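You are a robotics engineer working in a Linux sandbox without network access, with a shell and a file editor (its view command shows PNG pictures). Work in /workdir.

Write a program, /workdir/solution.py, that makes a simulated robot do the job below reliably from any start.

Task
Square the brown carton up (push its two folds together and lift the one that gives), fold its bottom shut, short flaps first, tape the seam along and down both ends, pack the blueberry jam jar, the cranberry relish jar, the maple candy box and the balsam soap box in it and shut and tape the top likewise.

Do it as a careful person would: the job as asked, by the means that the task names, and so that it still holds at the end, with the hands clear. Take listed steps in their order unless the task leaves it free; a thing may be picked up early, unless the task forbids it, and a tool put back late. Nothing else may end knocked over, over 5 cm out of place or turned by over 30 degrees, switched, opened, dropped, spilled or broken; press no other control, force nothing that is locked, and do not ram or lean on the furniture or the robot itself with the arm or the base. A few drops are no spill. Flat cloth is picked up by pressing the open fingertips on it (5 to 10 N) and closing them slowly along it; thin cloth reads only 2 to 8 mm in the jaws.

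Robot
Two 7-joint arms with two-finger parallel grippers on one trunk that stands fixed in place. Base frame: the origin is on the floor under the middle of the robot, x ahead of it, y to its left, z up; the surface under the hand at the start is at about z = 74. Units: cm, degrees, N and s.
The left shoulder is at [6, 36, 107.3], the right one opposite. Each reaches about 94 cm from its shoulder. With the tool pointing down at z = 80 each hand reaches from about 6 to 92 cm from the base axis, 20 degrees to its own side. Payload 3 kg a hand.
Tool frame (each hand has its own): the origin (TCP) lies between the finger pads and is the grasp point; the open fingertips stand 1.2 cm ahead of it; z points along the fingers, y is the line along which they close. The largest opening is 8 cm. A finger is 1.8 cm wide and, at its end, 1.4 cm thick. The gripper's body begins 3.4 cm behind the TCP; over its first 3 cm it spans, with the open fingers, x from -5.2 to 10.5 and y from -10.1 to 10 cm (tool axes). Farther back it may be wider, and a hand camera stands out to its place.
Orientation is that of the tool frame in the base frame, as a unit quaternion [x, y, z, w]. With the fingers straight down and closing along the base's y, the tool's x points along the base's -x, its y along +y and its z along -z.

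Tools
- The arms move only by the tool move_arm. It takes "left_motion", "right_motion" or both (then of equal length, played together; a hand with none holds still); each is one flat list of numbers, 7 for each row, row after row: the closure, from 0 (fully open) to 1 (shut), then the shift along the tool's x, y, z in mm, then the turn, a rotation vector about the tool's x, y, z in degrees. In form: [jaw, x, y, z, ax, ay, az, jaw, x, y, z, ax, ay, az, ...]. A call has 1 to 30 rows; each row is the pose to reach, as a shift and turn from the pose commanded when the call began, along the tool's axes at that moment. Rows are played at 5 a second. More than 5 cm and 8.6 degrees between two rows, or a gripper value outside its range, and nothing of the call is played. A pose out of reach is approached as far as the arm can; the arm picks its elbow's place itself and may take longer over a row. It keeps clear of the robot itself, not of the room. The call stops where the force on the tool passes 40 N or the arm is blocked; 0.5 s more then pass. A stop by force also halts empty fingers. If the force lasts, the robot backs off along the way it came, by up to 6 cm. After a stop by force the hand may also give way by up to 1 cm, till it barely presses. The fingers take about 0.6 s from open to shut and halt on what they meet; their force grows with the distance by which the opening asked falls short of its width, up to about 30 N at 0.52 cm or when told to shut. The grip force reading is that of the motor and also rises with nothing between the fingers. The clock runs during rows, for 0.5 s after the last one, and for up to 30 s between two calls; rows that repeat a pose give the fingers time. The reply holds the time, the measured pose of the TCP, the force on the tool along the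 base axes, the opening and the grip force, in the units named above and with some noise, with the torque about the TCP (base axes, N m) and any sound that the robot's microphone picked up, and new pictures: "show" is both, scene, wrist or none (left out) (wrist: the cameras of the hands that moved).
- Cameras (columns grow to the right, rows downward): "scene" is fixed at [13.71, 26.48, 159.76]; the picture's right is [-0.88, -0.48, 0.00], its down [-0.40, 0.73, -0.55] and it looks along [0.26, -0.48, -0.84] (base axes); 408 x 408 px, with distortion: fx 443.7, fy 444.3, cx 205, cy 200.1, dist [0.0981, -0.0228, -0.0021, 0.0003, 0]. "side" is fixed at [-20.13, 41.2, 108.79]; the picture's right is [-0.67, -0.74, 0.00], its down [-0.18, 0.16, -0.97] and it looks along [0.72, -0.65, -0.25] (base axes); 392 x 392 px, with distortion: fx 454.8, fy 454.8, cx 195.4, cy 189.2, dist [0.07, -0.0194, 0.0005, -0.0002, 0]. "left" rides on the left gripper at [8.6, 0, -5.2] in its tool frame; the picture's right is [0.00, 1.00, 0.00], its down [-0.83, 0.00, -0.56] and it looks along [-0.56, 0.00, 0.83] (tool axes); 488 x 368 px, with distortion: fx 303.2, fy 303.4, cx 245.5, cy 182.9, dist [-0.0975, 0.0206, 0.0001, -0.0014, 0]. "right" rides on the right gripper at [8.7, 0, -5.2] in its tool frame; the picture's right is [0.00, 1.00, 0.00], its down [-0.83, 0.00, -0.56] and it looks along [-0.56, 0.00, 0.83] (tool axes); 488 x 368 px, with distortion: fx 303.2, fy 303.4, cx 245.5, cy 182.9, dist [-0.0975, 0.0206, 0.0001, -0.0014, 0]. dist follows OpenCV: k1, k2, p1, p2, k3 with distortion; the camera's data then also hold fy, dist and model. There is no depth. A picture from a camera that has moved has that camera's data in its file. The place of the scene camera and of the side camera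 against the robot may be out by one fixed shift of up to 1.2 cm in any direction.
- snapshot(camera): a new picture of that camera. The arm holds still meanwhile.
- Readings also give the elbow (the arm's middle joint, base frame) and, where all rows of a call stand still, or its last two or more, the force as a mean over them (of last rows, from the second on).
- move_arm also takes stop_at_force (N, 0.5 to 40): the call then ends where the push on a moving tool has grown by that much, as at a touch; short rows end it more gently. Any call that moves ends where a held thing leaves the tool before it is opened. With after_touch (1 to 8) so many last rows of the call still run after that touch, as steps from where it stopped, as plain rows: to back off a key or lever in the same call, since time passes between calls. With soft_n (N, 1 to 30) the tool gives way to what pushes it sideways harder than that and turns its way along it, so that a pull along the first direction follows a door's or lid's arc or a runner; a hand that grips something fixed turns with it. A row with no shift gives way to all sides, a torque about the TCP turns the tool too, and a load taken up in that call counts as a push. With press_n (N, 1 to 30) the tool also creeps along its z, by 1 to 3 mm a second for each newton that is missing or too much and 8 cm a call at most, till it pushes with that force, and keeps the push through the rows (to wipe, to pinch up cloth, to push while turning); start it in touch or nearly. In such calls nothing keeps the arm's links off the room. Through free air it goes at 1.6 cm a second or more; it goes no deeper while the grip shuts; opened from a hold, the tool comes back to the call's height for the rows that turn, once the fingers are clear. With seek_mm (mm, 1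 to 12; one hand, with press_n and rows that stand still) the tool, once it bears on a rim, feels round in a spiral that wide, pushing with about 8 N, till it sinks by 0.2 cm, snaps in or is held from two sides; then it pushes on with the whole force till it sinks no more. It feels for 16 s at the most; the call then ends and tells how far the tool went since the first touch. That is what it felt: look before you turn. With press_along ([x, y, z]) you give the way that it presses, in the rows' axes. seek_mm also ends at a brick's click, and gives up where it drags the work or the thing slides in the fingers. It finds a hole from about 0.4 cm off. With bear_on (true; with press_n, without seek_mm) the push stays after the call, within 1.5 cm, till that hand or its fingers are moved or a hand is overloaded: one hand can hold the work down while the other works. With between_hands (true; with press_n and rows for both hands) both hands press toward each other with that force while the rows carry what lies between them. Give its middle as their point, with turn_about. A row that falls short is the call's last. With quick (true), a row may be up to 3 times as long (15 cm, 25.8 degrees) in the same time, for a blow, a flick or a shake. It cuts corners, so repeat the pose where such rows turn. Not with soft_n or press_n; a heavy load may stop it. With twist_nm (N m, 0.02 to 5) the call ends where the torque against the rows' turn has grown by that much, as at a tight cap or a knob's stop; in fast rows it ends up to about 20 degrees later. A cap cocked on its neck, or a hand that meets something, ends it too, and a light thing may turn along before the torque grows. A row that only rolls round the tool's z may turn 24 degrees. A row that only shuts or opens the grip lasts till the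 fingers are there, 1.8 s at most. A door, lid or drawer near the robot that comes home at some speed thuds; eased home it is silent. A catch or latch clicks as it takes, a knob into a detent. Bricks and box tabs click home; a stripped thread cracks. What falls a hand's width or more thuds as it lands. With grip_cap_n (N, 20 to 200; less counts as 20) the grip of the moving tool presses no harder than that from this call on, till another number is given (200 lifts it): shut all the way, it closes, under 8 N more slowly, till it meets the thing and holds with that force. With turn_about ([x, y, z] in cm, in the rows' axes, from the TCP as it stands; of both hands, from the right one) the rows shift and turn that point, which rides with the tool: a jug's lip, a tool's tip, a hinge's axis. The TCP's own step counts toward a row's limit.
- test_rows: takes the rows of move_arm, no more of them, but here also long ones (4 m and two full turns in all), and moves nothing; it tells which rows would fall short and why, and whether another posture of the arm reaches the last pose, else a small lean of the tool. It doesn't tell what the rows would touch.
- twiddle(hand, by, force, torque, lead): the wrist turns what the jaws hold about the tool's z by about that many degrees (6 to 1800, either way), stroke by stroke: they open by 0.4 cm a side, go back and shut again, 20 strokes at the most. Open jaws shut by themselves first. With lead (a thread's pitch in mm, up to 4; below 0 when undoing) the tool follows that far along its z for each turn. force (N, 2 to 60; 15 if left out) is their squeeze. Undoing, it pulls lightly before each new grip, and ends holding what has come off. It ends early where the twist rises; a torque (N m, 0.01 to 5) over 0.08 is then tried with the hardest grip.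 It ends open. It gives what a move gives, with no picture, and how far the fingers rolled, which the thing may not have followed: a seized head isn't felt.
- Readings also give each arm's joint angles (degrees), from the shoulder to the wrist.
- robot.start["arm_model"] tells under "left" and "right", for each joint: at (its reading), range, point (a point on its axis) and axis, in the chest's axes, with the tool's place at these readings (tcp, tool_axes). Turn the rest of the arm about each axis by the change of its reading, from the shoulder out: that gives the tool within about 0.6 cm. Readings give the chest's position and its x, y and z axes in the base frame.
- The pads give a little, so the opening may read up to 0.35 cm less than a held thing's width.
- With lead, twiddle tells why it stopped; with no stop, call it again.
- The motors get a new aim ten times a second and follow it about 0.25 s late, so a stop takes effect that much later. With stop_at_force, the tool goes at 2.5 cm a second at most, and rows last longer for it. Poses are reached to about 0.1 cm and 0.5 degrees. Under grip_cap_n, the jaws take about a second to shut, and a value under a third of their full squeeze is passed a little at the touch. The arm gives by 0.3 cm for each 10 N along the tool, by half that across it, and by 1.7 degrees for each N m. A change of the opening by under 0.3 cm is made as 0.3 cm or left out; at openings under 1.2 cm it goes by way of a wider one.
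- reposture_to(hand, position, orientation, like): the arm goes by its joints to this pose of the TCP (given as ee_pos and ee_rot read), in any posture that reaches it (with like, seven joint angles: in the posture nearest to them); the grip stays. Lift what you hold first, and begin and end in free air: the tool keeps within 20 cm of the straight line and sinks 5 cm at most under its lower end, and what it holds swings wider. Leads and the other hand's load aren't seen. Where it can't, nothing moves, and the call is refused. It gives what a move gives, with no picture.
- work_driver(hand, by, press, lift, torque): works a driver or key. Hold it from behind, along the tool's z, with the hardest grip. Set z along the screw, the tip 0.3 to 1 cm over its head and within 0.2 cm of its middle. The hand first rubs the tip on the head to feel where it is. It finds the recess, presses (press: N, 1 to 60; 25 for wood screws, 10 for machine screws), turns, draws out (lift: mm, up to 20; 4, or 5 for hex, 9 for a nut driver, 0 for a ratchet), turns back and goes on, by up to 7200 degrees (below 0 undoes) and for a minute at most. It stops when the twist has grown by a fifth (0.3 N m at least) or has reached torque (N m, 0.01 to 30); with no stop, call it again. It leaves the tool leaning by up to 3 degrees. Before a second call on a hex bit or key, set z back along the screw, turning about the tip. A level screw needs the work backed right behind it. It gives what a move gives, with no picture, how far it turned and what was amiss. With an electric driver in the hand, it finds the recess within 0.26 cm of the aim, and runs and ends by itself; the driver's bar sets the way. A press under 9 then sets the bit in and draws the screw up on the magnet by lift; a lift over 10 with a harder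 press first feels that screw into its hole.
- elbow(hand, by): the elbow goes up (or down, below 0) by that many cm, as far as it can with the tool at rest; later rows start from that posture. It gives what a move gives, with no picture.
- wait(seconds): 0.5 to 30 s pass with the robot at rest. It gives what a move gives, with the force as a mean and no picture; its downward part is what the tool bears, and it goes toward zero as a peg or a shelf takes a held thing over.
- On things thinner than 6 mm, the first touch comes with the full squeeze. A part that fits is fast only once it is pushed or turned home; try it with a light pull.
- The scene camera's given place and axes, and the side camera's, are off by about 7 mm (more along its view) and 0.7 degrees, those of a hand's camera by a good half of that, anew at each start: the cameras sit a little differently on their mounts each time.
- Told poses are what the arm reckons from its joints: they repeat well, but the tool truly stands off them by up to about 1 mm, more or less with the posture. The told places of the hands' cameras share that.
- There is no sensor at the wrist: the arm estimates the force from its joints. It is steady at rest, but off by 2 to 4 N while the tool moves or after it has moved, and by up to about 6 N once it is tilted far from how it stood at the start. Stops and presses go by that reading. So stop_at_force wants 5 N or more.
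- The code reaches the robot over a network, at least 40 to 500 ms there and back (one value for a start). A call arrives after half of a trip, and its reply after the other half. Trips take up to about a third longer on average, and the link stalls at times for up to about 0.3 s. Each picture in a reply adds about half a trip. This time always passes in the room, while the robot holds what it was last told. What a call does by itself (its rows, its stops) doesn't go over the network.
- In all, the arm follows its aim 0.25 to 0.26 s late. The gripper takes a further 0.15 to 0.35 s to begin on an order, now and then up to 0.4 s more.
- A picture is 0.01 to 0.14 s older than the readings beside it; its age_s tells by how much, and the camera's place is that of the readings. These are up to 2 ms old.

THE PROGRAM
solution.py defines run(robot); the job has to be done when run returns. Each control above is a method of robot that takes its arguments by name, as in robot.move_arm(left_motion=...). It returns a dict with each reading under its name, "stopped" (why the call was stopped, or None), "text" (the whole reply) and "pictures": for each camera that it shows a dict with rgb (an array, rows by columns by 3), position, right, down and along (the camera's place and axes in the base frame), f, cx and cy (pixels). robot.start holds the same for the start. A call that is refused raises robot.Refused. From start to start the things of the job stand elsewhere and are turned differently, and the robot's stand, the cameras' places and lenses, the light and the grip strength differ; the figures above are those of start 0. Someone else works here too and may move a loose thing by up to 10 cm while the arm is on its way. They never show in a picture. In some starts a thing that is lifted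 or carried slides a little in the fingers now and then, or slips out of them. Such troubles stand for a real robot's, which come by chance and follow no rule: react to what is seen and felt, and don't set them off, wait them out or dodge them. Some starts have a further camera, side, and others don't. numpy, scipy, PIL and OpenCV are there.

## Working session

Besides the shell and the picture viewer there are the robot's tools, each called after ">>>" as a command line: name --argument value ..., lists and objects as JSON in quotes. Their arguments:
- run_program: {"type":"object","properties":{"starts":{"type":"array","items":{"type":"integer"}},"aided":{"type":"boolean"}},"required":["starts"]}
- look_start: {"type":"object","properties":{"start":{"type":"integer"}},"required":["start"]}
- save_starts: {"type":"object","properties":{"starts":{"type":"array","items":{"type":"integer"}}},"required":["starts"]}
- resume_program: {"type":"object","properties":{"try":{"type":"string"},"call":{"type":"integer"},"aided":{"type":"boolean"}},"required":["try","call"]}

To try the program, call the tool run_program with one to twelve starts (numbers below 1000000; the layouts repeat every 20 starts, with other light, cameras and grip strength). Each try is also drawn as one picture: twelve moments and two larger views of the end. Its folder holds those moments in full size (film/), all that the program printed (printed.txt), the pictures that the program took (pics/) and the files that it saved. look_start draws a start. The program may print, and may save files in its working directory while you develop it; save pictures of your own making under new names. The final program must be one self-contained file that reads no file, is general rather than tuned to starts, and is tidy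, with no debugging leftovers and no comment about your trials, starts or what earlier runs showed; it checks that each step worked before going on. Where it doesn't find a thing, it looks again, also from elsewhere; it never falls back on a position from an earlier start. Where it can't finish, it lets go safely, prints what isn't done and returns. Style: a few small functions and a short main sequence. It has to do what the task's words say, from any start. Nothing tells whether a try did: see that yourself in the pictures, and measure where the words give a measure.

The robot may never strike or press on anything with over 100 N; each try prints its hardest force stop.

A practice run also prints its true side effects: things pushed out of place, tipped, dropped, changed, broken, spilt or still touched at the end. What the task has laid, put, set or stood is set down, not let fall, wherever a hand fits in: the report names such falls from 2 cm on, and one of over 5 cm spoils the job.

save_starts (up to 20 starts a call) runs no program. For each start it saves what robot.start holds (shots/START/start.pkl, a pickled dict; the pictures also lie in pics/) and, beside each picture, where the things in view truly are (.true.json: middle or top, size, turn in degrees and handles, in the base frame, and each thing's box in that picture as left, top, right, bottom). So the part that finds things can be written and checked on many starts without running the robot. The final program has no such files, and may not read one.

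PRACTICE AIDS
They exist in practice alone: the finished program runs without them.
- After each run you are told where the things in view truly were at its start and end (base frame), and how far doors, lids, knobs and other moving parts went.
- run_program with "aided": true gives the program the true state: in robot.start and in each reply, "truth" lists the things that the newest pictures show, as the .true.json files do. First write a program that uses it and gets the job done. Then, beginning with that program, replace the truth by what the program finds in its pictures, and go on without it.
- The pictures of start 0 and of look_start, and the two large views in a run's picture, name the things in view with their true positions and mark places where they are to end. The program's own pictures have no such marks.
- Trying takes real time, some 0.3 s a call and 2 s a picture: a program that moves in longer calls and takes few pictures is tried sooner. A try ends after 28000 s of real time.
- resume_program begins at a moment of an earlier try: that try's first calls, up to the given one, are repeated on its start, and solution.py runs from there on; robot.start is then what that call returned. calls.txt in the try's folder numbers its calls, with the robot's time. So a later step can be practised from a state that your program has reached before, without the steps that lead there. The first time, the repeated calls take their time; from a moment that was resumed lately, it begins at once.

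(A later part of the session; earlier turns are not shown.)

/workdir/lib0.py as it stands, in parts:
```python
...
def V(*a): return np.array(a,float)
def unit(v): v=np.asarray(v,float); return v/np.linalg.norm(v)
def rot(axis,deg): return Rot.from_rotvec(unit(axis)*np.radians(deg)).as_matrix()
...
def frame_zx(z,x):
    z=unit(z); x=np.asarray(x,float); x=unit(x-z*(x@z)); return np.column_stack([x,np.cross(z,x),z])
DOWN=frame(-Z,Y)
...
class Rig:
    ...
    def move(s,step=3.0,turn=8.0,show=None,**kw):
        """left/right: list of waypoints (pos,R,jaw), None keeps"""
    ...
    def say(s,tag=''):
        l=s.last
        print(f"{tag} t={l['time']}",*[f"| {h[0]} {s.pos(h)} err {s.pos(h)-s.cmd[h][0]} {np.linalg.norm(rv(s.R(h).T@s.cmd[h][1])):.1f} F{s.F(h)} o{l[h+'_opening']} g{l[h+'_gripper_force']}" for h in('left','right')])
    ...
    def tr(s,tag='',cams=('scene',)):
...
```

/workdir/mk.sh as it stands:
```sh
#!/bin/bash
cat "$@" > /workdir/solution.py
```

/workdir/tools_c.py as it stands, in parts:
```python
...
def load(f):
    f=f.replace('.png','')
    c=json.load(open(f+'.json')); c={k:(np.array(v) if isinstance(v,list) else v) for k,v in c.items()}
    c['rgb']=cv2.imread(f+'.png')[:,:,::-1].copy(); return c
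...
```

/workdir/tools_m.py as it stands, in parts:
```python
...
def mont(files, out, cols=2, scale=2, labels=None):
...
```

View /workdir/tmp/a.png

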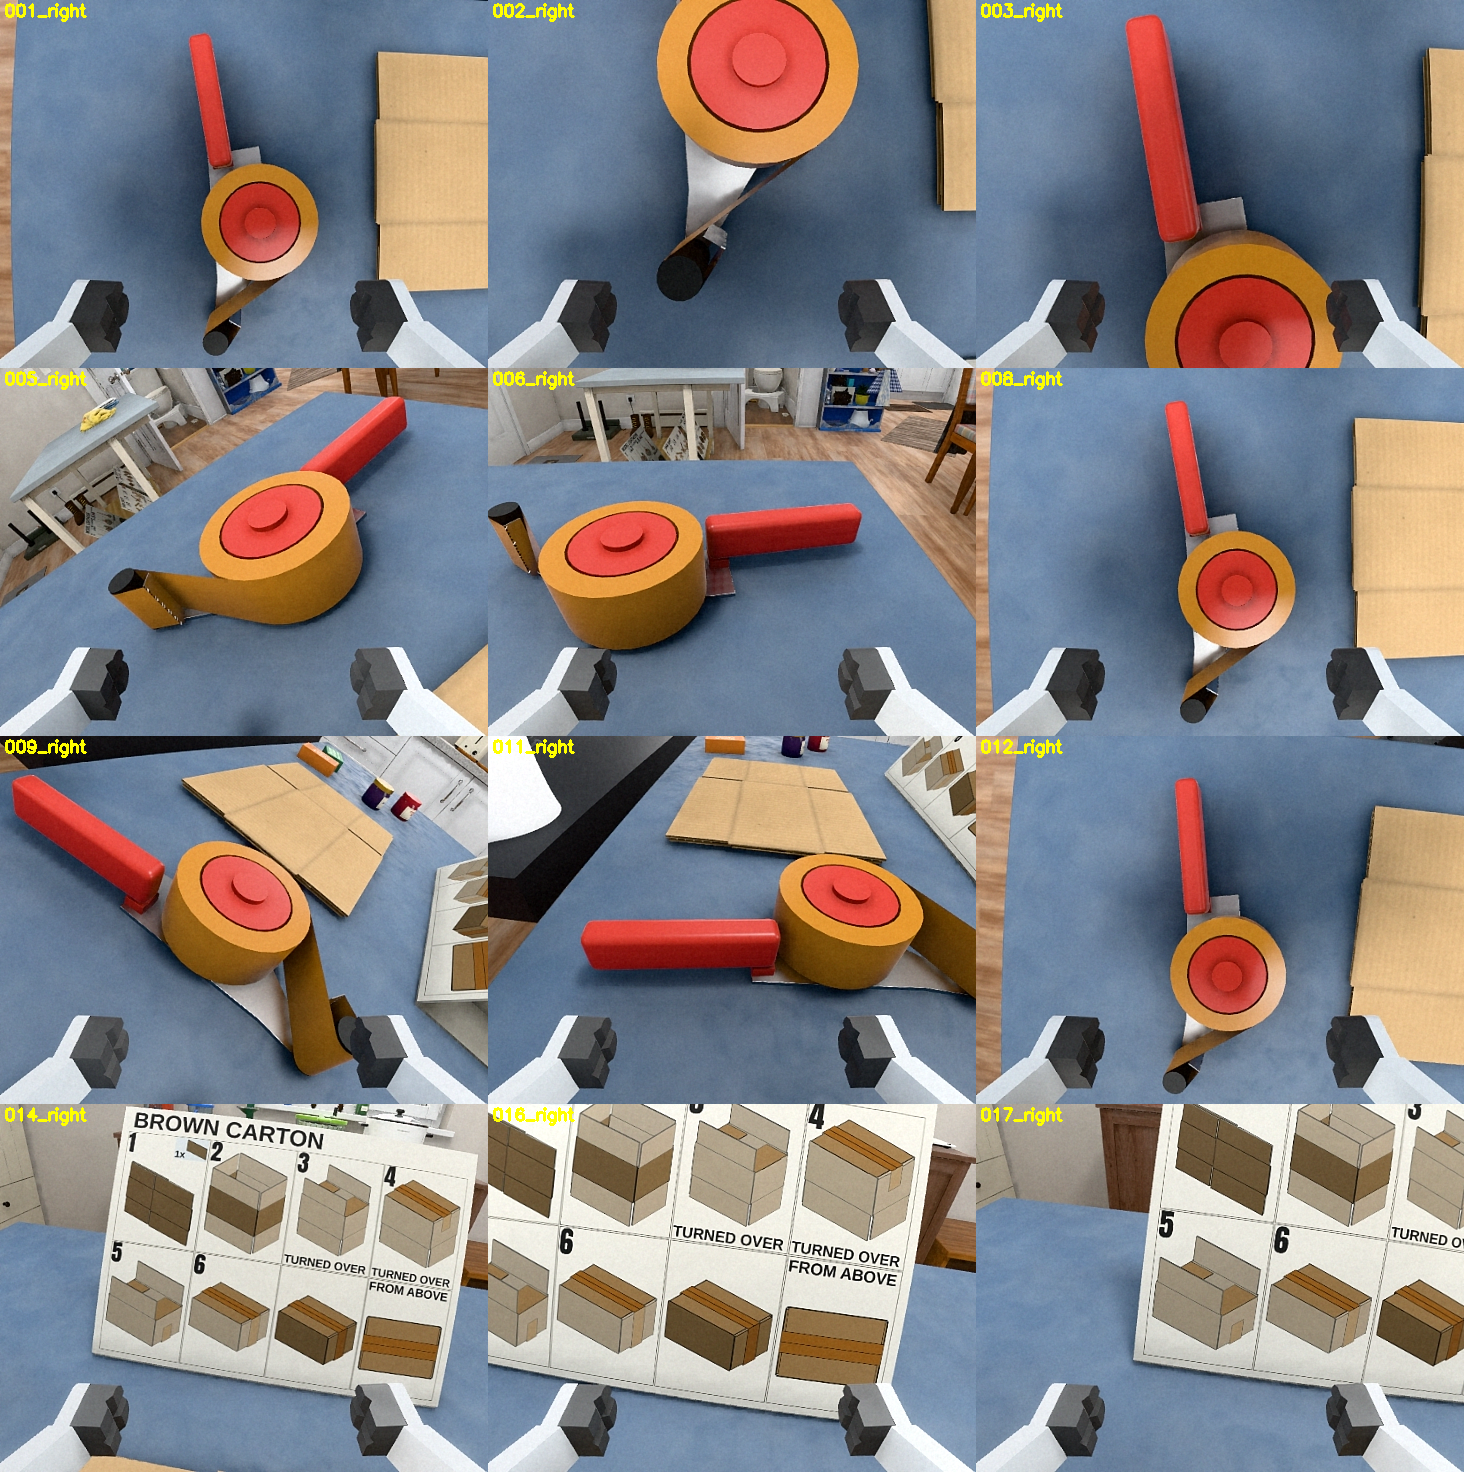

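```bash
cd /workdir && cat > tools_l.py <<'EOF'
import json,glob,numpy as np,cv2
def layout(k):
    T={}
    for f in glob.glob(f'/workdir/shots/{k}/pics/*.true.json'):
        for t in json.load(open(f))['things']: T[t['name']]=t
    return T
if __name__=='__main__':
    S=3.0; ims=[]
    for k in range(20):
        T=layout(k); im=np.full((250,400,3),255,np.uint8)
        P=lambda x,y:(int((50-y)*S),int((95-x)*S))
        for x in range(20,100,10): cv2.line(im,P(x,50),P(x,-90),(225,225,225)); cv2.putText(im,str(x),P(x,50),0,0.3,(0,0,0))
        for y in range(-80,50,10): cv2.line(im,P(10,y),P(95,y),(225,225,225) if y else (150,150,150))
        def box(c,yaw,x0,x1,y0,y1,col):
            a=np.radians(yaw); u=np.array([np.cos(a),np.sin(a)]); v=np.array([-u[1],u[0]])
            cv2.polylines(im,[np.array([P(*(np.array(c[:2])+u*x+v*y)) for x,y in((x0,y0),(x1,y0),(x1,y1),(x0,y1))])],True,col,1)
        row=[]
        for n,t in T.items():
            if n=='brown carton': box(t['centre'],t['yaw'],-11,26,-13,13,(0,100,180)); box(t['centre'],t['yaw'],-11,11,-5.5,5.5,(0,100,180))
            elif 'carton' in n and 'centre' in t and 'size' in t: box(t['centre'],t['yaw'],-t['size'][0]/2,t['size'][0]/2,-t['size'][1]/2,t['size'][1]/2,(90,90,90))
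            elif 'carton' in n: continue
            elif 'gun' in n: box(t['centre'],t['yaw'],-15.3,15.3,-6.2,6.2,(0,0,255))
            elif 'centre' in t: box(t['centre'],t['yaw'],-t['size'][0]/2,t['size'][0]/2,-t['size'][1]/2,t['size'][1]/2,(0,150,0))
        print(k,{n.split()[-2][:4]+n.split()[-1][:1]:(t['centre'][:2],t['yaw']) for n,t in T.items() if 'size' in t and 'centre' in t})
        cv2.putText(im,str(k),(370,20),0,0.6,(0,0,0),2); cv2.rectangle(im,(0,0),(399,249),(0,0,0)); ims.append(im)
    from tools_m import mont
    mont(ims,'tmp/a.png',4,1)
EOF
python3 tools_l.py
```

```text
0 {'browc': ([43.0, -19.0], -90.0), 'jamj': ([52.2, -3.2], -174.0), 'relij': ([48.5, 9.6], 71.0), 'candb': ([40.1, 0.4], -177.0), 'soapb': ([35.4, 9.4], -167.0), 'cartl': ([77.0, -26.5], -90.0)}
1 {'jamj': ([59.3, 10.3], 61.0), 'relij': ([57.9, 22.2], -40.0), 'candb': ([43.4, 9.3], 104.0), 'soapb': ([40.8, 21.1], 179.0), 'tapeg': ([47.3, -52.2], 12.0), 'cartl': ([82.2, -12.3], -91.0)}
2 {'browc': ([39.1, -18.5], -86.0), 'jamj': ([52.7, 1.0], -85.0), 'relij': ([53.7, 10.1], -114.0), 'candb': ([37.0, 1.6], -63.0), 'soapb': ([38.6, 13.9], 29.0), 'cartl': ([74.6, -19.8], -94.0), 'tapeg': ([43.6, -54.6], 22.0)}
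3 {'jamj': ([50.2, -1.8], -100.0), 'relij': ([47.2, 15.4], -37.0), 'candb': ([37.0, 0.2], 63.0), 'soapb': ([34.6, 12.6], -128.0), 'cartl': ([74.0, -33.3], -82.0), 'tapeg': ([42.7, -59.9], 25.0)}
4 {'browc': ([40.5, -11.3], -101.0), 'jamj': ([51.6, 14.1], 64.0), 'relij': ([51.6, 25.6], -179.0), 'candb': ([40.8, 9.9], 135.0), 'soapb': ([36.6, 19.6], -4.0), 'cartl': ([72.4, -17.2], -97.0)}
5 {'browc': ([44.5, -11.2], -97.0), 'jamj': ([49.2, 14.5], 161.0), 'relij': ([54.5, 26.2], -32.0), 'candb': ([31.3, 10.1], 90.0), 'soapb': ([37.1, 24.2], 124.0), 'cartl': ([74.6, -16.4], -97.0)}
6 {'browc': ([61.3, -20.5], -106.0), 'jamj': ([73.5, 4.1], 84.0), 'relij': ([73.7, 13.9], -109.0), 'candb': ([60.0, 3.6], 170.0), 'soapb': ([55.7, 18.0], 60.0)}
7 {'browc': ([42.2, -9.6], -81.0), 'jamj': ([52.5, 7.7], -65.0), 'relij': ([51.5, 16.5], -77.0), 'candb': ([31.8, 8.7], 148.0), 'soapb': ([42.6, 13.1], -65.0), 'cartl': ([77.0, -21.6], -100.0)}
8 {'browc': ([41.9, -14.9], -80.0), 'jamj': ([57.8, 3.3], -20.0), 'relij': ([55.2, 12.6], 150.0), 'candb': ([39.0, 4.0], -80.0), 'soapb': ([45.0, 17.3], 51.0), 'tapeg': ([48.0, -50.4], 24.0), 'cartl': ([82.2, -13.7], -100.0)}
9 {'browc': ([38.8, -10.1], -11.0), 'jamj': ([50.5, 13.7], -41.0), 'relij': ([53.7, 30.1], 58.0), 'candb': ([32.8, 12.5], 161.0), 'soapb': ([39.4, 24.3], -111.0), 'tapeg': ([45.2, -37.3], 14.0), 'cartl': ([77.7, -10.6], -97.0)}
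10 {'browc': ([43.0, -14.0], -90.0), 'jamj': ([50.8, 2.1], 144.0), 'relij': ([54.1, 17.2], -132.0), 'candb': ([37.2, 3.5], 136.0), 'soapb': ([32.2, 15.3], 59.0), 'cartl': ([77.0, -21.5], -90.0)}
11 {'browc': ([48.0, -4.0], -90.0), 'jamj': ([52.2, 15.1], 102.0), 'relij': ([53.1, 24.0], -40.0), 'candb': ([36.0, 18.7], 67.0), 'soapb': ([43.7, 29.7], -169.0), 'cartl': ([82.0, -11.5], -90.0)}
12 {'browc': ([48.3, -18.5], -91.0), 'jamj': ([58.9, 3.1], -84.0), 'relij': ([53.5, 14.2], -173.0), 'candb': ([38.9, -0.7], -167.0), 'soapb': ([41.1, 15.6], -128.0), 'cartl': ([78.5, -17.0], -76.0)}
13 {'browc': ([41.9, -29.7], -62.0), 'jamj': ([59.5, -5.6], -173.0), 'relij': ([56.8, 9.3], -96.0), 'candb': ([38.3, -6.7], 148.0), 'soapb': ([43.2, 3.9], -96.0), 'tapeg': ([46.7, -63.8], 19.0)}
14 {'browc': ([47.6, -17.6], -94.0), 'jamj': ([63.4, 6.1], 159.0), 'relij': ([64.2, 14.7], -90.0), 'candb': ([42.0, 3.3], -137.0), 'soapb': ([44.9, 17.2], -153.0)}
15 {'browc': ([48.3, -14.9], -69.0), 'jamj': ([56.4, 11.4], -106.0), 'relij': ([52.5, 21.4], 79.0), 'candb': ([42.3, 9.9], -136.0), 'soapb': ([40.4, 23.8], 1.0)}
16 {'browc': ([44.4, -17.5], -93.0), 'jamj': ([59.0, -2.4], 32.0), 'relij': ([56.4, 17.1], -167.0), 'candb': ([44.2, 0.7], -15.0), 'soapb': ([47.0, 11.8], -48.0), 'cartl': ([82.0, -26.5], -90.0)}
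17 {'browc': ([50.9, -10.3], -104.0), 'jamj': ([52.6, 10.0], -164.0), 'relij': ([59.3, 26.6], -134.0), 'candb': ([40.5, 9.2], -102.0), 'soapb': ([44.3, 22.0], 72.0)}
18 {'browc': ([43.0, -14.0], -90.0), 'jamj': ([47.3, 7.7], 122.0), 'relij': ([54.3, 16.1], 85.0), 'candb': ([31.4, 5.7], -172.0), 'soapb': ([31.8, 14.7], 115.0), 'cartl': ([77.0, -21.5], -90.0), 'tapeg': ([44.5, -54.5], 10.0)}
19 {'browc': ([54.5, -25.5], -100.0), 'jamj': ([60.2, -6.7], 143.0), 'relij': ([58.0, 5.1], 168.0), 'candb': ([42.6, -2.1], 170.0), 'soapb': ([43.2, 7.8], -155.0), 'tapeg': ([52.5, -60.6], 2.0)}
```

View /workdir/tmp/a.png

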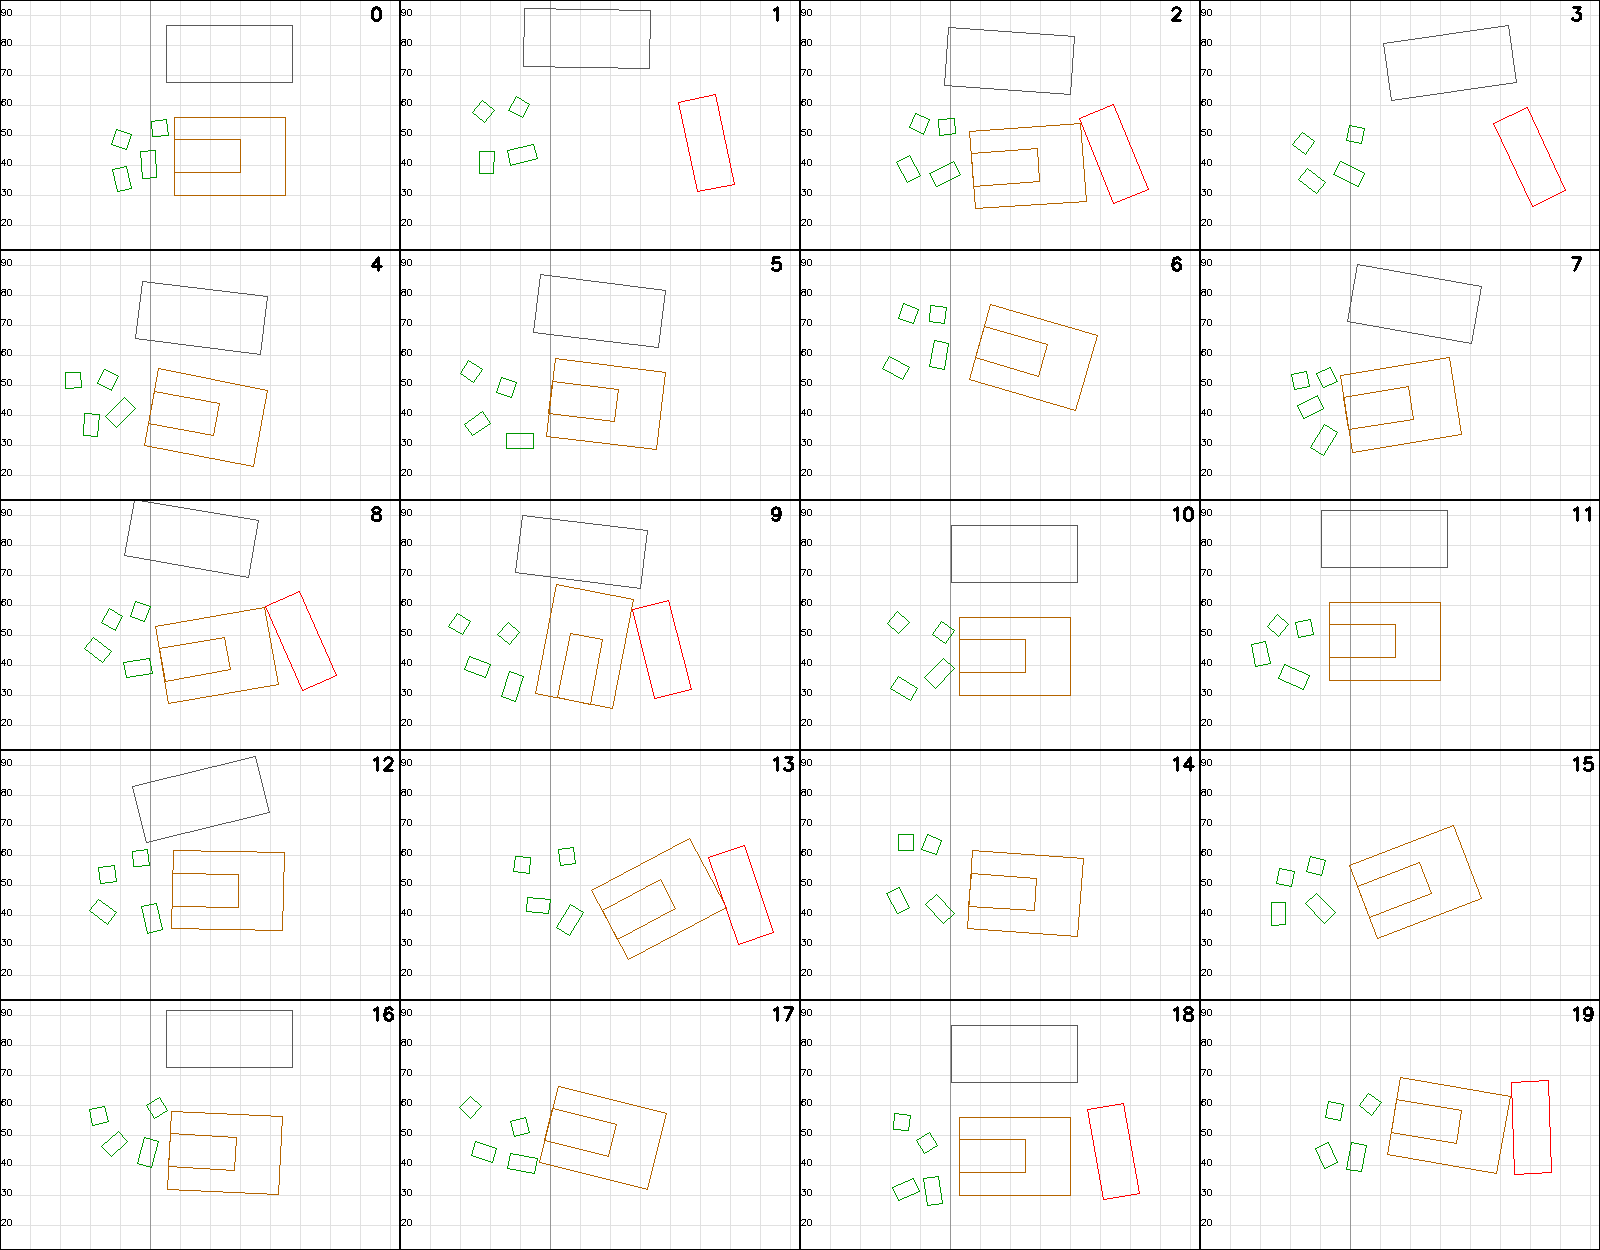

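```bash
cd /workdir && cat > kin.py <<'EOF'
import numpy as np, pickle
from scipy.spatial.transform import Rotation as Rot
exec(open('/workdir/lib0.py').read())
def skew(a): return np.array([[0,-a[2],a[1]],[a[2],0,-a[0]],[-a[1],a[0],0]])
class Arm:
    def __init__(s,start,h):
        m=start['arm_model'][h]; s.h=h
        s.at=np.array(m['at']); s.ax=np.array([unit(a) for a in m['axis']]); s.pt=np.array(m['point'])+np.array(start['chest position'])
        s.rng=np.array(m['range']); s.tcp=np.array(m['tcp'])+np.array(start['chest position']); s.T=np.array(m['tool_axes']).T
        s.K=[skew(a) for a in s.ax]; s.K2=[k@k for k in s.K]
    def fk(s,q):
        R=np.eye(3); p=np.zeros(3); A=np.zeros((7,3)); P=np.zeros((7,3)); d=np.radians(q-s.at); sn=np.sin(d); cs=1-np.cos(d)
        for i in range(7):
            A[i]=R@s.ax[i]; P[i]=R@s.pt[i]+p
            R=R@(np.eye(3)+sn[i]*s.K[i]+cs[i]*s.K2[i]); p=P[i]-R@s.pt[i]
        return R@s.tcp+p,R@s.T,A,P
    def ik(s,p,R,q,n=60,mid=0.0):
        q=np.array(q,float); c=s.rng.mean(1); w=(s.rng[:,1]-s.rng[:,0])/2
        for it in range(n):
            p0,R0,A,P=s.fk(q); M=R@R0.T
            e=np.r_[p-p0,20*Rot.from_matrix(M).as_rotvec()]
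            ok=np.linalg.norm(e)<0.05
            if ok and (not mid or it>n//2): break
            J=np.vstack([np.cross(A,p0-P).T,20*A.T]); Ji=J.T@np.linalg.inv(J@J.T+0.5*np.eye(6))
            dq=Ji@e
            if mid and it<=n//2:
                x=(q-c)/w; g=-mid*x**7*3; dq+=g-np.linalg.pinv(J)@(J@g)
            m=np.abs(dq).max(); dq*=min(1,0.3/max(m,1e-9))
            q=np.clip(q+np.degrees(dq),s.rng[:,0],s.rng[:,1])
        return q,np.linalg.norm(e)
    def margin(s,q): return np.minimum(q-s.rng[:,0],s.rng[:,1]-q).min()
    def sols(s,p,R,n=30,seed=0):
        rg=np.random.default_rng(seed); out=[]
        for i in range(n):
            q0=s.rng[:,0]+(0.1+0.8*rg.random(7))*(s.rng[:,1]-s.rng[:,0]); q0[0]*=0.5;q0[2]*=0.6
            q,e=s.ik(p,R,q0,60,0.3)
            if e<0.1 and not any(np.abs(q-o).max()<25 for o in out): out.append(q)
        return sorted(out,key=lambda q:-s.margin(q))
    def track(s,path,q,mid=0.0):
        Q=[]
        for p,R in path:
            q,e=s.ik(p,R,q,12,mid)
            if e>0.3: return Q,False
            Q.append(q)
        return Q,True
S=pickle.load(open('/workdir/shots/14/start.pkl','rb')); AR={h:Arm(S,h) for h in('left','right')}
EOF
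cat > k1.py <<'EOF'
from kin import *
for h in AR: print(AR[h].fk(np.array(S[h+'_joint angles']))[0],S[h+'_ee_pos'])
sn=lambda d:np.sin(np.radians(d)); cs=lambda d:np.cos(np.radians(d))
def tape_path(c,dy,ztop,flip):
    d=V(cs(dy),sn(dy),0); out=[]
    for s_,z,ph in [(-12.6,-5,90),(-12.6,-2,90),(-12.6,1.2,85),(-8,1.2,75),(-4,1.2,65),(0,1.2,55),(4,1.2,45),(8,1.2,37),(12.6,1.2,30),(12.6,-2,30),(12.6,-5,30),(12.6,-5,45),(12.6,-5,60)]:
        xg=-(cs(ph)*d+sn(ph)*Z); yg=cs(ph)*Z-sn(ph)*d
        p=V(*c,ztop)+d*s_+Z*z-18.2*xg+3.35*yg
        out.append((p,frame_zx(np.cross(d,Z),xg*flip)))
    return out
a=AR['right']
for c in((44,-20),(52,-22)):
  for dy in(90,110,135,160,180):
    for flip in(1,-1):
        P=tape_path(c,dy,90,flip); res=[]
        for q in a.sols(*P[0],n=14):
            Q,ok=a.track(P,q,0.1)
            if ok: res.append((min(a.margin(x) for x in Q),min(a.fk(x)[3][3][2] for x in Q),Q))
        res=[r for r in res if r[1]>90]; res.sort(key=lambda r:-r[0])
        print(c,dy,flip,len(res),*[(f'm{r[0]:.0f} elz{r[1]:.0f}',r[2][0].round().astype(int).tolist(),r[2][10].round().astype(int).tolist()) for r in res[:1]])
EOF
time python3 k1.py
```

```text
[ 60.8   20.29 105.82] [60.81, 20.28, 105.83]
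[ 44.59 -27.17 107.59] [44.63, -27.2, 107.64]
(44, -20) 90 1 0
(44, -20) 90 -1 0
(44, -20) 110 1 0
(44, -20) 110 -1 0
(44, -20) 135 1 0
(44, -20) 135 -1 0
(44, -20) 160 1 0
(44, -20) 160 -1 0
(44, -20) 180 1 0
(44, -20) 180 -1 0
(52, -22) 90 1 0
(52, -22) 90 -1 0
(52, -22) 110 1 0
(52, -22) 110 -1 0
(52, -22) 135 1 0
(52, -22) 135 -1 0
(52, -22) 160 1 0
(52, -22) 160 -1 0
(52, -22) 180 1 0
(52, -22) 180 -1 0
real	0m5.946s
user	0m5.888s
sys	0m0.091s
```

```bash
cd /workdir && cat > k2.py <<'EOF'
exec(open('k1.py').read().split("a=AR['right']")[0])
a=AR['right']
for c in((44,-20),):
  for dy in(90,135,180):
    for flip in(1,-1):
        P=tape_path(c,dy,90,flip)
        for i in(0,5,10):
            Q=a.sols(*P[i],n=30)
            print(c,dy,flip,i,P[i][0],len(Q))
            for q in Q[:3]: print('     ',q.round(),a.fk(q)[3][3].round(),round(a.margin(q)))
EOF
time python3 k2.py
```

```text
[ 60.8   20.29 105.82] [60.81, 20.28, 105.83]
[ 44.59 -27.17 107.59] [44.63, -27.2, 107.64]
(44, -20) 90 1 0 [ 44.   -35.95 103.2 ] 0
(44, -20) 90 1 5 [ 44.   -12.31 108.03] 5
      [ -32.  -77.   77.  151. -141.    6. -182.] [-16. -13. 116.] 22
      [  82.  -29.  -34.  166. -130.   76.  105.] [  9. -46. 138.] 8
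      [-38. -77.  96. 169.  30. -30.  25.] [-13. -11. 114.] 3
(44, -20) 90 1 10 [44.    6.69 97.  ] 7
      [  20.   25.   47.  136. -121.   93.   88.] [ 21. -24. 134.] 31
      [  81.   18.  -16.  134. -109.   75.   95.] [ 11. -19. 135.] 24
      [-38. -84.  96. 137. -57.  10.  87.] [-14. -10. 110.] 15
(44, -20) 90 -1 0 [ 44.   -35.95 103.2 ] 0
(44, -20) 90 -1 5 [ 44.   -12.31 108.03] 6
      [   4.  -32.   43.  162. -121.   47.  -56.] [ -6. -31. 137.] 12
      [  50.  -24.   -3.  164. -125.   65.  -68.] [  3. -40. 140.] 10
      [ -79.   42.  125.  167. -137.   88.  -85.] [ 16. -52. 134.] 7
(44, -20) 90 -1 10 [44.    6.69 97.  ] 7
      [-44. -57. 104. 133. -85.  34. -79.] [ -8. -11. 123.] 41
      [  85.   18.  -20.  134. -109.   74.  -84.] [ 10. -19. 135.] 40
      [  28.   22.   39.  136. -118.   90.  -90.] [ 19. -23. 134.] 38
(44, -20) 135 1 0 [ 55.28 -31.28 103.2 ] 11
      [-108.   38.   97.  150.  108.   42. -166.] [  8. -56. 133.] 24
      [  68.  -26.  -80.  151.  111.   53. -162.] [  9. -51. 136.] 23
      [  31.   -7.  -43.  153.  117.   70. -154.] [ 11. -40. 139.] 21
(44, -20) 135 1 5 [ 38.56 -14.56 108.03] 0
(44, -20) 135 1 10 [25.13 -1.13 97.  ] 1
      [   7.  -80.  102.  165. -144.   26. -180.] [-26. -32. 111.] 9
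(44, -20) 135 -1 0 [ 55.28 -31.28 103.2 ] 10
      [-104.   58.   96.  149.  104.   24.    7.] [  8. -64. 125.] 25
      [ 76. -58. -84. 149. 104.  24.   7.] [  8. -64. 125.] 25
      [ 60. -15. -72. 152. 114.  62.  22.] [ 10. -45. 138.] 22
(44, -20) 135 -1 5 [ 38.56 -14.56 108.03] 2
      [-112.   57.  127.  171.  162.   31.  -62.] [  3. -61. 129.] 2
      [ 46. -46. -23. 174. 156.  39. -33.] [ -4. -51. 135.] 0
(44, -20) 135 -1 10 [25.13 -1.13 97.  ] 1
      [   6.  -60.   93.  169. -138.   39.  -23.] [-22. -31. 123.] 5
(44, -20) 180 1 0 [ 59.95 -20.   103.2 ] 5
      [  23.   22.  -31.  122.   92.  102. -141.] [ 24. -33. 134.] 52
      [  -4.   19.   -2.  122.   86.   94. -141.] [ 24. -37. 135.] 52
      [ -57.   31.   56.  123.   70.   73. -137.] [ 23. -49. 132.] 51
(44, -20) 180 1 5 [ 36.31 -20.   108.03] 7
      [ -54.  -32.   41.  165.   89.  116. -178.] [  4. -24. 137.] 9
      [ -26.  -25.   15.  165.   84.  103. -177.] [  1. -31. 139.] 9
      [  13.  -26.  -23.  165.   78.   87. -175.] [ -0. -41. 139.] 9
(44, -20) 180 1 10 [ 17.31 -20.    97.  ] 0
(44, -20) 180 -1 0 [ 59.95 -20.   103.2 ] 5
      [ 11.  20. -18. 122.  89.  98.  39.] [ 24. -35. 134.] 52
      [-32.  21.  29. 122.  80.  85.  40.] [ 23. -42. 134.] 52
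      [-70.  49.  74. 125.  54.  58.  50.] [ 22. -57. 126.] 49
(44, -20) 180 -1 5 [ 36.31 -20.   108.03] 8
      [-66. -39.  52. 165.  93. 126.   2.] [  5. -19. 135.] 9
      [-37. -26.  25. 165.  86. 107.   3.] [  2. -29. 139.] 9
      [ -2. -24.  -8. 165.  80.  93.   4.] [  0. -37. 139.] 9
(44, -20) 180 -1 10 [ 17.31 -20.    97.  ] 0
real	0m6.342s
user	0m6.464s
sys	0m0.048s
```

```bash
cd /workdir && cat > k2.py <<'EOF'
exec(open('k1.py').read().split("a=AR['right']")[0])
import sys
a=AR['right']
def best(P):
    res=[]
    for q in a.sols(*P[5],n=10):
        Q1,o1=a.track(P[5::-1],q,0.1); Q2,o2=a.track(P[5:],q,0.1)
        if o1 and o2:
            Q=Q1[::-1]+Q2[1:]; el=np.array([a.fk(x)[3][3] for x in Q])
            if el[:,2].min()>95 and el[:,1].max()<-12: res.append((min(a.margin(x) for x in Q),Q))
    return max(res,key=lambda r:r[0]) if res else (-1,None)
zt=float(sys.argv[1]); D=(75,90,105,120,135,150,165,180,195,210,225)
print('   ',D)
for cx in(42,48,54):
  for cy in(5,-5,-15,-25):
    print(cx,cy,*['%3.0f/%3.0f|'%tuple(best(tape_path((cx,cy),dy,zt,f))[0] for f in(1,-1)) for dy in D],flush=True)
EOF
(OMP_NUM_THREADS=1 python3 k2.py 85.8 > tmp/k_a.txt &  OMP_NUM_THREADS=1 python3 k2.py 93 > tmp/k_b.txt; wait); cat tmp/k_a.txt tmp/k_b.txt
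```

```text
[ 60.8   20.29 105.82] [60.81, 20.28, 105.83]
[ 44.59 -27.17 107.59] [44.63, -27.2, 107.64]
    (75, 90, 105, 120, 135, 150, 165, 180, 195, 210, 225)
42 5  -1/ -1|  -1/ -1|  -1/ -1|  -1/ -1|  -1/ -1|  -1/ -1|  -1/ -1|  -1/  0|  -1/ -1|  -1/  2|  -1/ 16|
42 -5  -1/ -1|  -1/  1|  -1/ -1|  -1/ -1|  -1/ -1|  -1/ -1|  -1/ -1|  -1/ -1|  -1/ -1|  -1/  3|  -1/ 19|
42 -15  -1/ -1|  -1/ -1|  -1/ -1|  -1/ -1|  -1/ -1|  -1/ -1|  -1/ -1|  -1/ -1|  -1/ -1|   2/  6|  19/ 24|
42 -25  -1/ -1|  -1/ -1|  -1/ -1|  -1/ -1|  -1/ -1|  -1/ -1|  -1/ -1|  -1/ -1|  -1/  4|  15/ 16|  22/ 32|
48 5  -1/ -1|  -1/ -1|  -1/ -1|  -1/ -1|  -1/ -1|  -1/ -1|  -1/ -1|  -1/  4|  -1/  4|   1/ 12|  20/ 27|
48 -5  -1/  7|  -1/  8|  -1/ -1|  -1/ -1|  -1/ -1|  -1/ -1|  -1/ -1|  -1/ -1|  -1/ -1|   4/ 13|  22/ 30|
48 -15  -1/  0|  -1/  0|  -1/ -1|  -1/ -1|  -1/ -1|  -1/ -1|  -1/ -1|  -1/ -1|  -1/  2|  10/ 18|   3/ 34|
48 -25  -1/ -1|  -1/ -1|  -1/ -1|  -1/ -1|  -1/ -1|  -1/ -1|  -1/ -1|  -1/ -1|   3/ 11|  21/ 26|  24/ 41|
54 5  -1/ -1|  -1/ -1|  -1/ -1|  -1/ -1|  -1/ -1|  -1/ -1|  -1/  4|   4/ 14|   4/ 12|  -1/ 22|  -1/ -1|
54 -5  -1/ -1|  -1/ 13|  -1/ -1|  -1/ -1|  -1/ -1|  -1/ -1|  -1/  4|  -1/ -1|  -1/  6|  14/ 23|  20/ 24|
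54 -15  -1/  8|  -1/ -1|  -1/ -1|  -1/ -1|  -1/ -1|  -1/ -1|  -1/ -1|  -1/ -1|   3/ 10|  17/ 27|  17/ 36|
54 -25  -1/  2|  -1/ -1|  -1/ -1|  -1/ -1|  -1/ -1|  -1/ -1|  -1/ -1|  -1/  2|  10/ 18|  21/ 35|  19/ 39|
[ 60.8   20.29 105.82] [60.81, 20.28, 105.83]
[ 44.59 -27.17 107.59] [44.63, -27.2, 107.64]
    (75, 90, 105, 120, 135, 150, 165, 180, 195, 210, 225)
42 5  -1/ -1|  -1/ -1|  -1/ 13|  -1/ -1|  -1/ -1|  -1/ -1|  -1/ -1|  -1/  0|  -1/ -1|  -1/ -1|  -1/ 17|
42 -5  -1/ -1|  -1/  1|  -1/ -1|  -1/ -1|  -1/ -1|  -1/ -1|  -1/ -1|  -1/ -1|  -1/ -1|  -1/  2|  11/ 17|
42 -15  -1/ -1|  -1/ -1|  -1/ -1|  -1/ -1|  -1/ -1|  -1/ -1|  -1/ -1|  -1/ -1|  -1/ -1|   2/  7|  19/ 22|
42 -25  -1/ -1|  -1/ -1|  -1/ -1|  -1/ -1|  -1/ -1|  -1/ -1|  -1/ -1|  -1/ -1|  -1/  5|  14/ 18|  25/ 33|
48 5  -1/ -1|  -1/ -1|  -1/  8|  -1/ -1|  -1/ -1|  -1/ -1|  -1/ -1|   3/  4|  -1/ -1|   2/ 10|  -1/ 28|
48 -5  -1/  8|  -1/  9|  -1/ -1|  -1/ -1|  -1/ -1|  -1/ -1|  -1/ -1|  -1/ -1|  -1/ -1|   3/ 13|  -1/ 28|
48 -15  -1/  0|  -1/ -1|  -1/ -1|  -1/ -1|  -1/ -1|  -1/ -1|  -1/ -1|  -1/ -1|  -1/  0|   9/ 17|  -1/ 33|
48 -25  -1/ -1|  -1/ -1|  -1/ -1|  -1/ -1|  -1/ -1|  -1/ -1|  -1/ -1|  -1/ -1|   3/ 12|  21/ 24|  25/ 41|
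54 5  -1/ -1|  -1/ -1|  -1/  3|  -1/ -1|  -1/ -1|  -1/ -1|  -1/ -1|   7/  9|   5/  9|  -1/ 21|  -1/ -1|
54 -5  -1/ 15|  -1/ 15|  -1/ -1|  -1/ -1|  -1/ -1|  -1/ -1|  -1/  4|  -1/ -1|  -1/  4|  14/ 22|  18/ 32|
54 -15  -1/  9|  -1/ -1|  -1/ -1|  -1/ -1|  -1/ -1|  -1/ -1|  -1/ -1|  -1/ -1|   4/ 10|  18/ 25|  -1/ 42|
54 -25  -1/  1|  -1/ -1|  -1/ -1|  -1/ -1|  -1/ -1|  -1/ -1|  -1/ -1|  -1/  0|   9/ 18|  25/ 34|  17/ 45|
```

```bash
cd /workdir
cat > e5.py <<'EOF'
sn=lambda d:np.sin(np.radians(d)); cs=lambda d:np.cos(np.radians(d))
H=('left','right'); SG={'left':-1,'right':1}
def hd(yaw): return V(cs(yaw),sn(yaw),0)
def square(g):
    t=g.truth['brown carton']; u=hd(t['yaw']); tt=np.cross(Z,u); C=V(*t['centre'][:2],74)
    R0=frame_zx(-Z,-u); RR=rot(tt,6)@R0
    def L(th,d,lean):
        RL=rot(tt,-lean)@R0; h=0.25+1.8*sn(lean)
        uu=(h-0.35)*cs(th)/sn(th)-0.35/sn(th) if h-0.35>0.35*cs(th) else min(0,-0.35*sn(th)+(0.35*cs(th)-h+0.35)*sn(lean)/cs(lean))
        return (C+u*(-11+d+uu)+Z*h-RL@V(-0.9,0,1.2),RL,0.15)
    def Rr(th,d,press=0):
        z=0.35+15*sn(th)+(max(0,-0.35*cs(th)))
        return (C+u*(11+15*cs(th)-d)+Z*(z-press)-RR@V(0.9,0,1.2),RR,0.15)
    l,r=L(2,-1,3),Rr(2,-1)
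    g.move(left=[(l[0]+Z*12,*l[1:])],right=[(r[0]+Z*12,*r[1:])],step=4.5)
    g.move(left=[l],right=[r],step=2)
    def arc(S,step=0.6):
        r=g.move(left=[L(th,d,le) for th,d,le,p in S],right=[Rr(th,d,p) for th,d,le,p in S],step=step); g.say(S[-1])
        assert not r['stopped']
    arc([(2,1.0,3,0)]*3,0.5)
    arc([(10,0.9,3,0),(15,0.6,3,0),(20,0.4,3,0),(20,0.4,3,0)],0.6)
    arc([(30,0.3,3,0),(40,0.2,8,0.05),(50,0.15,17,0.1),(60,0.15,24,0.1),(70,0.1,30,0.15),(80,0.1,30,0.15),(88,0.1,30,0.15)],0.8)
    p=g.cmd['left'][0]; q=g.cmd['right'][0]
    g.move(left=[(p-u*2+Z*2,),(p-u*6+Z*14,)],right=[(q,),(q,)],step=1.5); g.tr('held',cams=('side',))
    g.move(right=[(q+u*2+Z*1,),(q+u*6+Z*5,)],step=1.5); g.tr('free',cams=('side',))
def clamp_pose(h,c,u,w,gap,jaw=0.25,tilt=45):
    n=-SG[h]*u; R=frame_zx(n*sn(tilt)+w*cs(tilt),-n*cs(tilt)+w*sn(tilt))
    return (c-n*(11.35+gap)-R@V(-0.9,0,1.2),R,jaw)
def turn(g,c0,yaw0,c1,yaw1,half0,half1,off0,off1,sign=1):
    """sign 1: the near end goes up. half0/1: half heights before/after; off0/1: grip height over the middle before/after"""
    def at(c,yaw,ga,gap,z):
        u=hd(yaw); t=np.cross(Z,u); M=rot(u,-sign*ga)
        m=V(*c[:2],74+z)+M@(Z*off0-sign*t*off1); w=M@unit(sign*t-Z)
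        return {h:clamp_pose(h,m,u,w,gap) for h in H}
    def play(W,**kw):
        r=g.move(**{h:[w[h] for w in W] for h in H},**kw); g.say(); assert not r['stopped']
    play([at(c0,yaw0,0,4,half0+8)],step=4)
    play([at(c0,yaw0,0,1.5,half0)],step=2)
    play([at(c0,yaw0,0,-0.4,half0)]*2,step=0.5)
    c0=np.array(c0[:2]);c1=np.array(c1[:2])
    play([at(c0+(c1-c0)*a/90,yaw0+(yaw1-yaw0)*a/90,a,-0.4,half0*cs(a)+half1*sn(a)+1.5) for a in range(0,91,10)],step=1.5,turn=5)
    g.tr('turned',cams=('side',))
    play([at(c1,yaw1,90,-0.4,half1+0.1)]*2,step=0.5); g.tr('down',cams=('side',))
    play([at(c1,yaw1,90,0.6,half1+0.1),at(c1,yaw1,90,3,half1+1)],step=0.6)
    play([at(c1,yaw1,90,5,half1+12)],step=3); g.tr('free',cams=('side',))
def run(robot):
    g=Rig(robot); square(g)
    t=g.truth['brown carton']
    turn(g,t['centre'],t['yaw'],(44,-20),-95,7.85,13.2,3,1.5)
    for n,t in g.truth.items(): print(n,{k:v for k,v in t.items() if k not in('name','box','moves','shut_open')})
EOF
./mk.sh lib0.py e5.py
```

```text
(no output)
```

>>> run_program --starts '[14]' --aided true

```text
start 14: the program crashed; ended at 32 s after 14 calls; force stops 0; side effects: none; picture: runs/014_start14/film.png
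truly, at the start (base frame, cm): brown carton middle [47.6, -17.6, 74.2], turned -94.0 degrees; blueberry jam jar middle [63.4, 6.1, 76.8], turned 159.0 degrees; brown carton inside top [42.7, -17.3, 81.8], turned -94.0 degrees; cranberry relish jar middle [64.2, 14.7, 76.8], turned -90.0 degrees; maple candy box middle [42.0, 3.3, 75.5], turned -137.0 degrees; balsam soap box middle [44.9, 17.2, 75.5], turned -153.0 degrees; brown carton back wall middle [46.5, -32.6, 75.1], turned to 178.0 degrees (shut 90.0, open 0.0); brown carton back bottom flap middle [37.1, -31.9, 75.1], turned to 0.0 degrees (shut 90.0, open 0.0); brown carton right wall middle [46.2, -36.1, 74.4], turned to 2.0 degrees (shut 90.0, open 0.0); brown carton back top flap middle [55.8, -33.3, 75.1], turned to 0.0 degrees (shut 90.0, open 0.0); brown carton right bottom flap middle [37.2, -35.4, 74.4], turned to -0.0 degrees (shut 90.0, open 0.0); brown carton left wall middle [47.9, -14.1, 74.8], turned to 2.0 degrees (shut 90.0, open 0.0); brown carton front bottom flap middle [38.3, -16.9, 74.2], turned to 0.0 degrees (shut 90.0, open 0.0); brown carton left bottom flap middle [38.9, -13.4, 74.8], turned to 0.0 degrees (shut 90.0, open 0.0); brown carton right top flap middle [55.2, -36.8, 74.4], turned to -0.0 degrees (shut 90.0, open 0.0); brown carton front top flap middle [57.0, -18.3, 74.2], turned to 0.0 degrees (shut 90.0, open 0.0)
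truly, at the end (base frame, cm): brown carton middle [47.6, -12.9, 74.2], turned -93.0 degrees; blueberry jam jar middle [63.4, 6.1, 76.8], turned 159.0 degrees; cranberry relish jar middle [64.2, 14.7, 76.8], turned -90.0 degrees; maple candy box middle [42.0, 3.5, 75.5], turned -138.0 degrees; balsam soap box middle [44.9, 17.2, 75.5], turned -153.0 degrees; brown carton back wall middle [47.0, -24.4, 84.1], turned to 140.3 degrees (shut 90.0, open 0.0); brown carton back bottom flap middle [37.7, -24.0, 84.1], turned to 0.0 degrees (shut 90.0, open 0.0); brown carton right wall middle [46.8, -29.8, 79.0], turned to 39.7 degrees (shut 90.0, open 0.0); brown carton left wall middle [47.9, -7.6, 79.3], turned to 39.7 degrees (shut 90.0, open 0.0); brown carton back top flap middle [56.4, -24.9, 84.1], turned to 0.0 degrees (shut 90.0, open 0.0); brown carton right bottom flap middle [37.8, -29.3, 79.0], turned to 0.0 degrees (shut 90.0, open 0.0); brown carton left bottom flap middle [38.9, -7.1, 79.3], turned to 0.2 degrees (shut 90.0, open 0.0); brown carton right top flap middle [55.7, -30.2, 79.0], turned to -0.0 degrees (shut 90.0, open 0.0); brown carton left top flap middle [56.9, -8.0, 79.3], turned to 0.0 degrees (shut 90.0, open 0.0); brown carton front bottom flap middle [38.2, -12.5, 74.2], turned to 0.3 degrees (shut 90.0, open 0.0); brown carton front top flap middle [57.0, -13.4, 74.2], turned to 0.0 degrees (shut 90.0, open 0.0)
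truly, parts that move: brown carton back wall turns from 90 (shut) to 0 (open) degrees: 178 at the start, 86.6 to 178 on the way, 140.3 at the end; brown carton back bottom flap turns from 90 (shut) to 0 (open) degrees: 0 at the start, 0 to 0 on the way, 0 at the end; brown carton right wall turns from 90 (shut) to 0 (open) degrees: 2 at the start, 2 to 93.4 on the way, 39.7 at the end; brown carton back top flap turns from 90 (shut) to 0 (open) degrees: 0 at the start, 0 to 0 on the way, 0 at the end; brown carton right bottom flap turns from 90 (shut) to 0 (open) degrees: -0 at the start, -0 to -0 on the way, 0 at the end; brown carton left wall turns from 90 (shut) to 0 (open) degrees: 2 at the start, 2 to 93.4 on the way, 39.7 at the end; brown carton front bottom flap turns from 90 (shut) to 0 (open) degrees: 0 at the start, 0 to 0.3 on the way, 0.3 at the end; brown carton left bottom flap turns from 90 (shut) to 0 (open) degrees: 0 at the start, 0 to 0.2 on the way, 0.2 at the end
[0. 0. 0.] 0.0 F[-0.5  1.6 -3.1] o6.2 g0.1
TEXT ['right hand out of reach, approached as far as the arm can: row 1 (row 1: joint 7 at its end (1 is at the shoulder); short by 1.1 cm and 7.0 degrees)']
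TEXT ['right hand out of reach, approached as far as the arm can: row 1 (row 1: joint 7 at its end (1 is at the shoulder); short by 1.1 cm and 7.0 degrees)']
 t=29.1 | l [47.46  2.81 91.08] err [0. 0. 0.] 0.0 F[-1.8 -1.3 -0.1] o6.01 g0.1 | r [ 45.42 -32.18  93.59] err [0. 0. 0.] 0.0 F[-1.3  1.3 -3.2] o5.9 g0.1
TEXT ['right hand out of reach, approached as far as the arm can: row 1 (row 1: joint 7 at its end (1 is at the shoulder); short by 0.4 cm and 2.0 degrees)']
TEXT ['right hand out of reach, approached as far as the arm can: row 1 (row 1: joint 7 at its end (1 is at the shoulder); short by 0.4 cm and 2.0 degrees)']
 t=30.2 | l [47.37  2.63 90.79] err [0. 0. 0.] 0.0 F[-1.5 -1.4  3. ] o6.01 g0.0 | r [ 45.45 -32.19  93.47] err [0. 0. 0.] 0.0 F[-0.5  1.1 -3.7] o5.9 g0.0
TEXT ['right hand out of reach, approached as far as the arm can: row 1 (row 1: joint 7 at its end (1 is at the shoulder); short by 0.6 cm and 4.0 degrees)']
TEXT ['right hand out of reach, approached as far as the arm can: row 1 (row 1: joint 7 at its end (1 is at the shoulder); short by 0.6 cm and 4.0 degrees)']
Traceback (most recent call last):
  File "solution.py", line 136, in run
    turn(g,t['centre'],t['yaw'],(44,-20),-95,7.85,13.2,3,1.5)
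    ~~~~^^^^^^^^^^^^^^^^^^^^^^^^^^^^^^^^^^^^^^^^^^^^^^^^^^^^^
  File "solution.py", line 128, in turn
    play([at(c0+(c1-c0)*a/90,yaw0+(yaw1-yaw0)*a/90,a,-0.4,half0*cs(a)+half1*sn(a)+1.5) for a in range(0,91,10)],step=1.5,turn=5)
    ~~~~^^^^^^^^^^^^^^^^^^^^^^^^^^^^^^^^^^^^^^^^^^^^^^^^^^^^^^^^^^^^^^^^^^^^^^^^^^^^^^^^^^^^^^^^^^^^^^^^^^^^^^^^^^^^^^^^^^^^^^^^
  File "solution.py", line 123, in play
    r=g.move(**{h:[w[h] for w in W] for h in H},**kw); g.say(); assert not r['stopped']
  File "solution.py", line 52, in move
    r=s.note(s.r.move_arm(**args))
             ~~~~~~~~~~~~^^^^^^^^
Refused: row 1 steps farther than a row can; nothing moved
```

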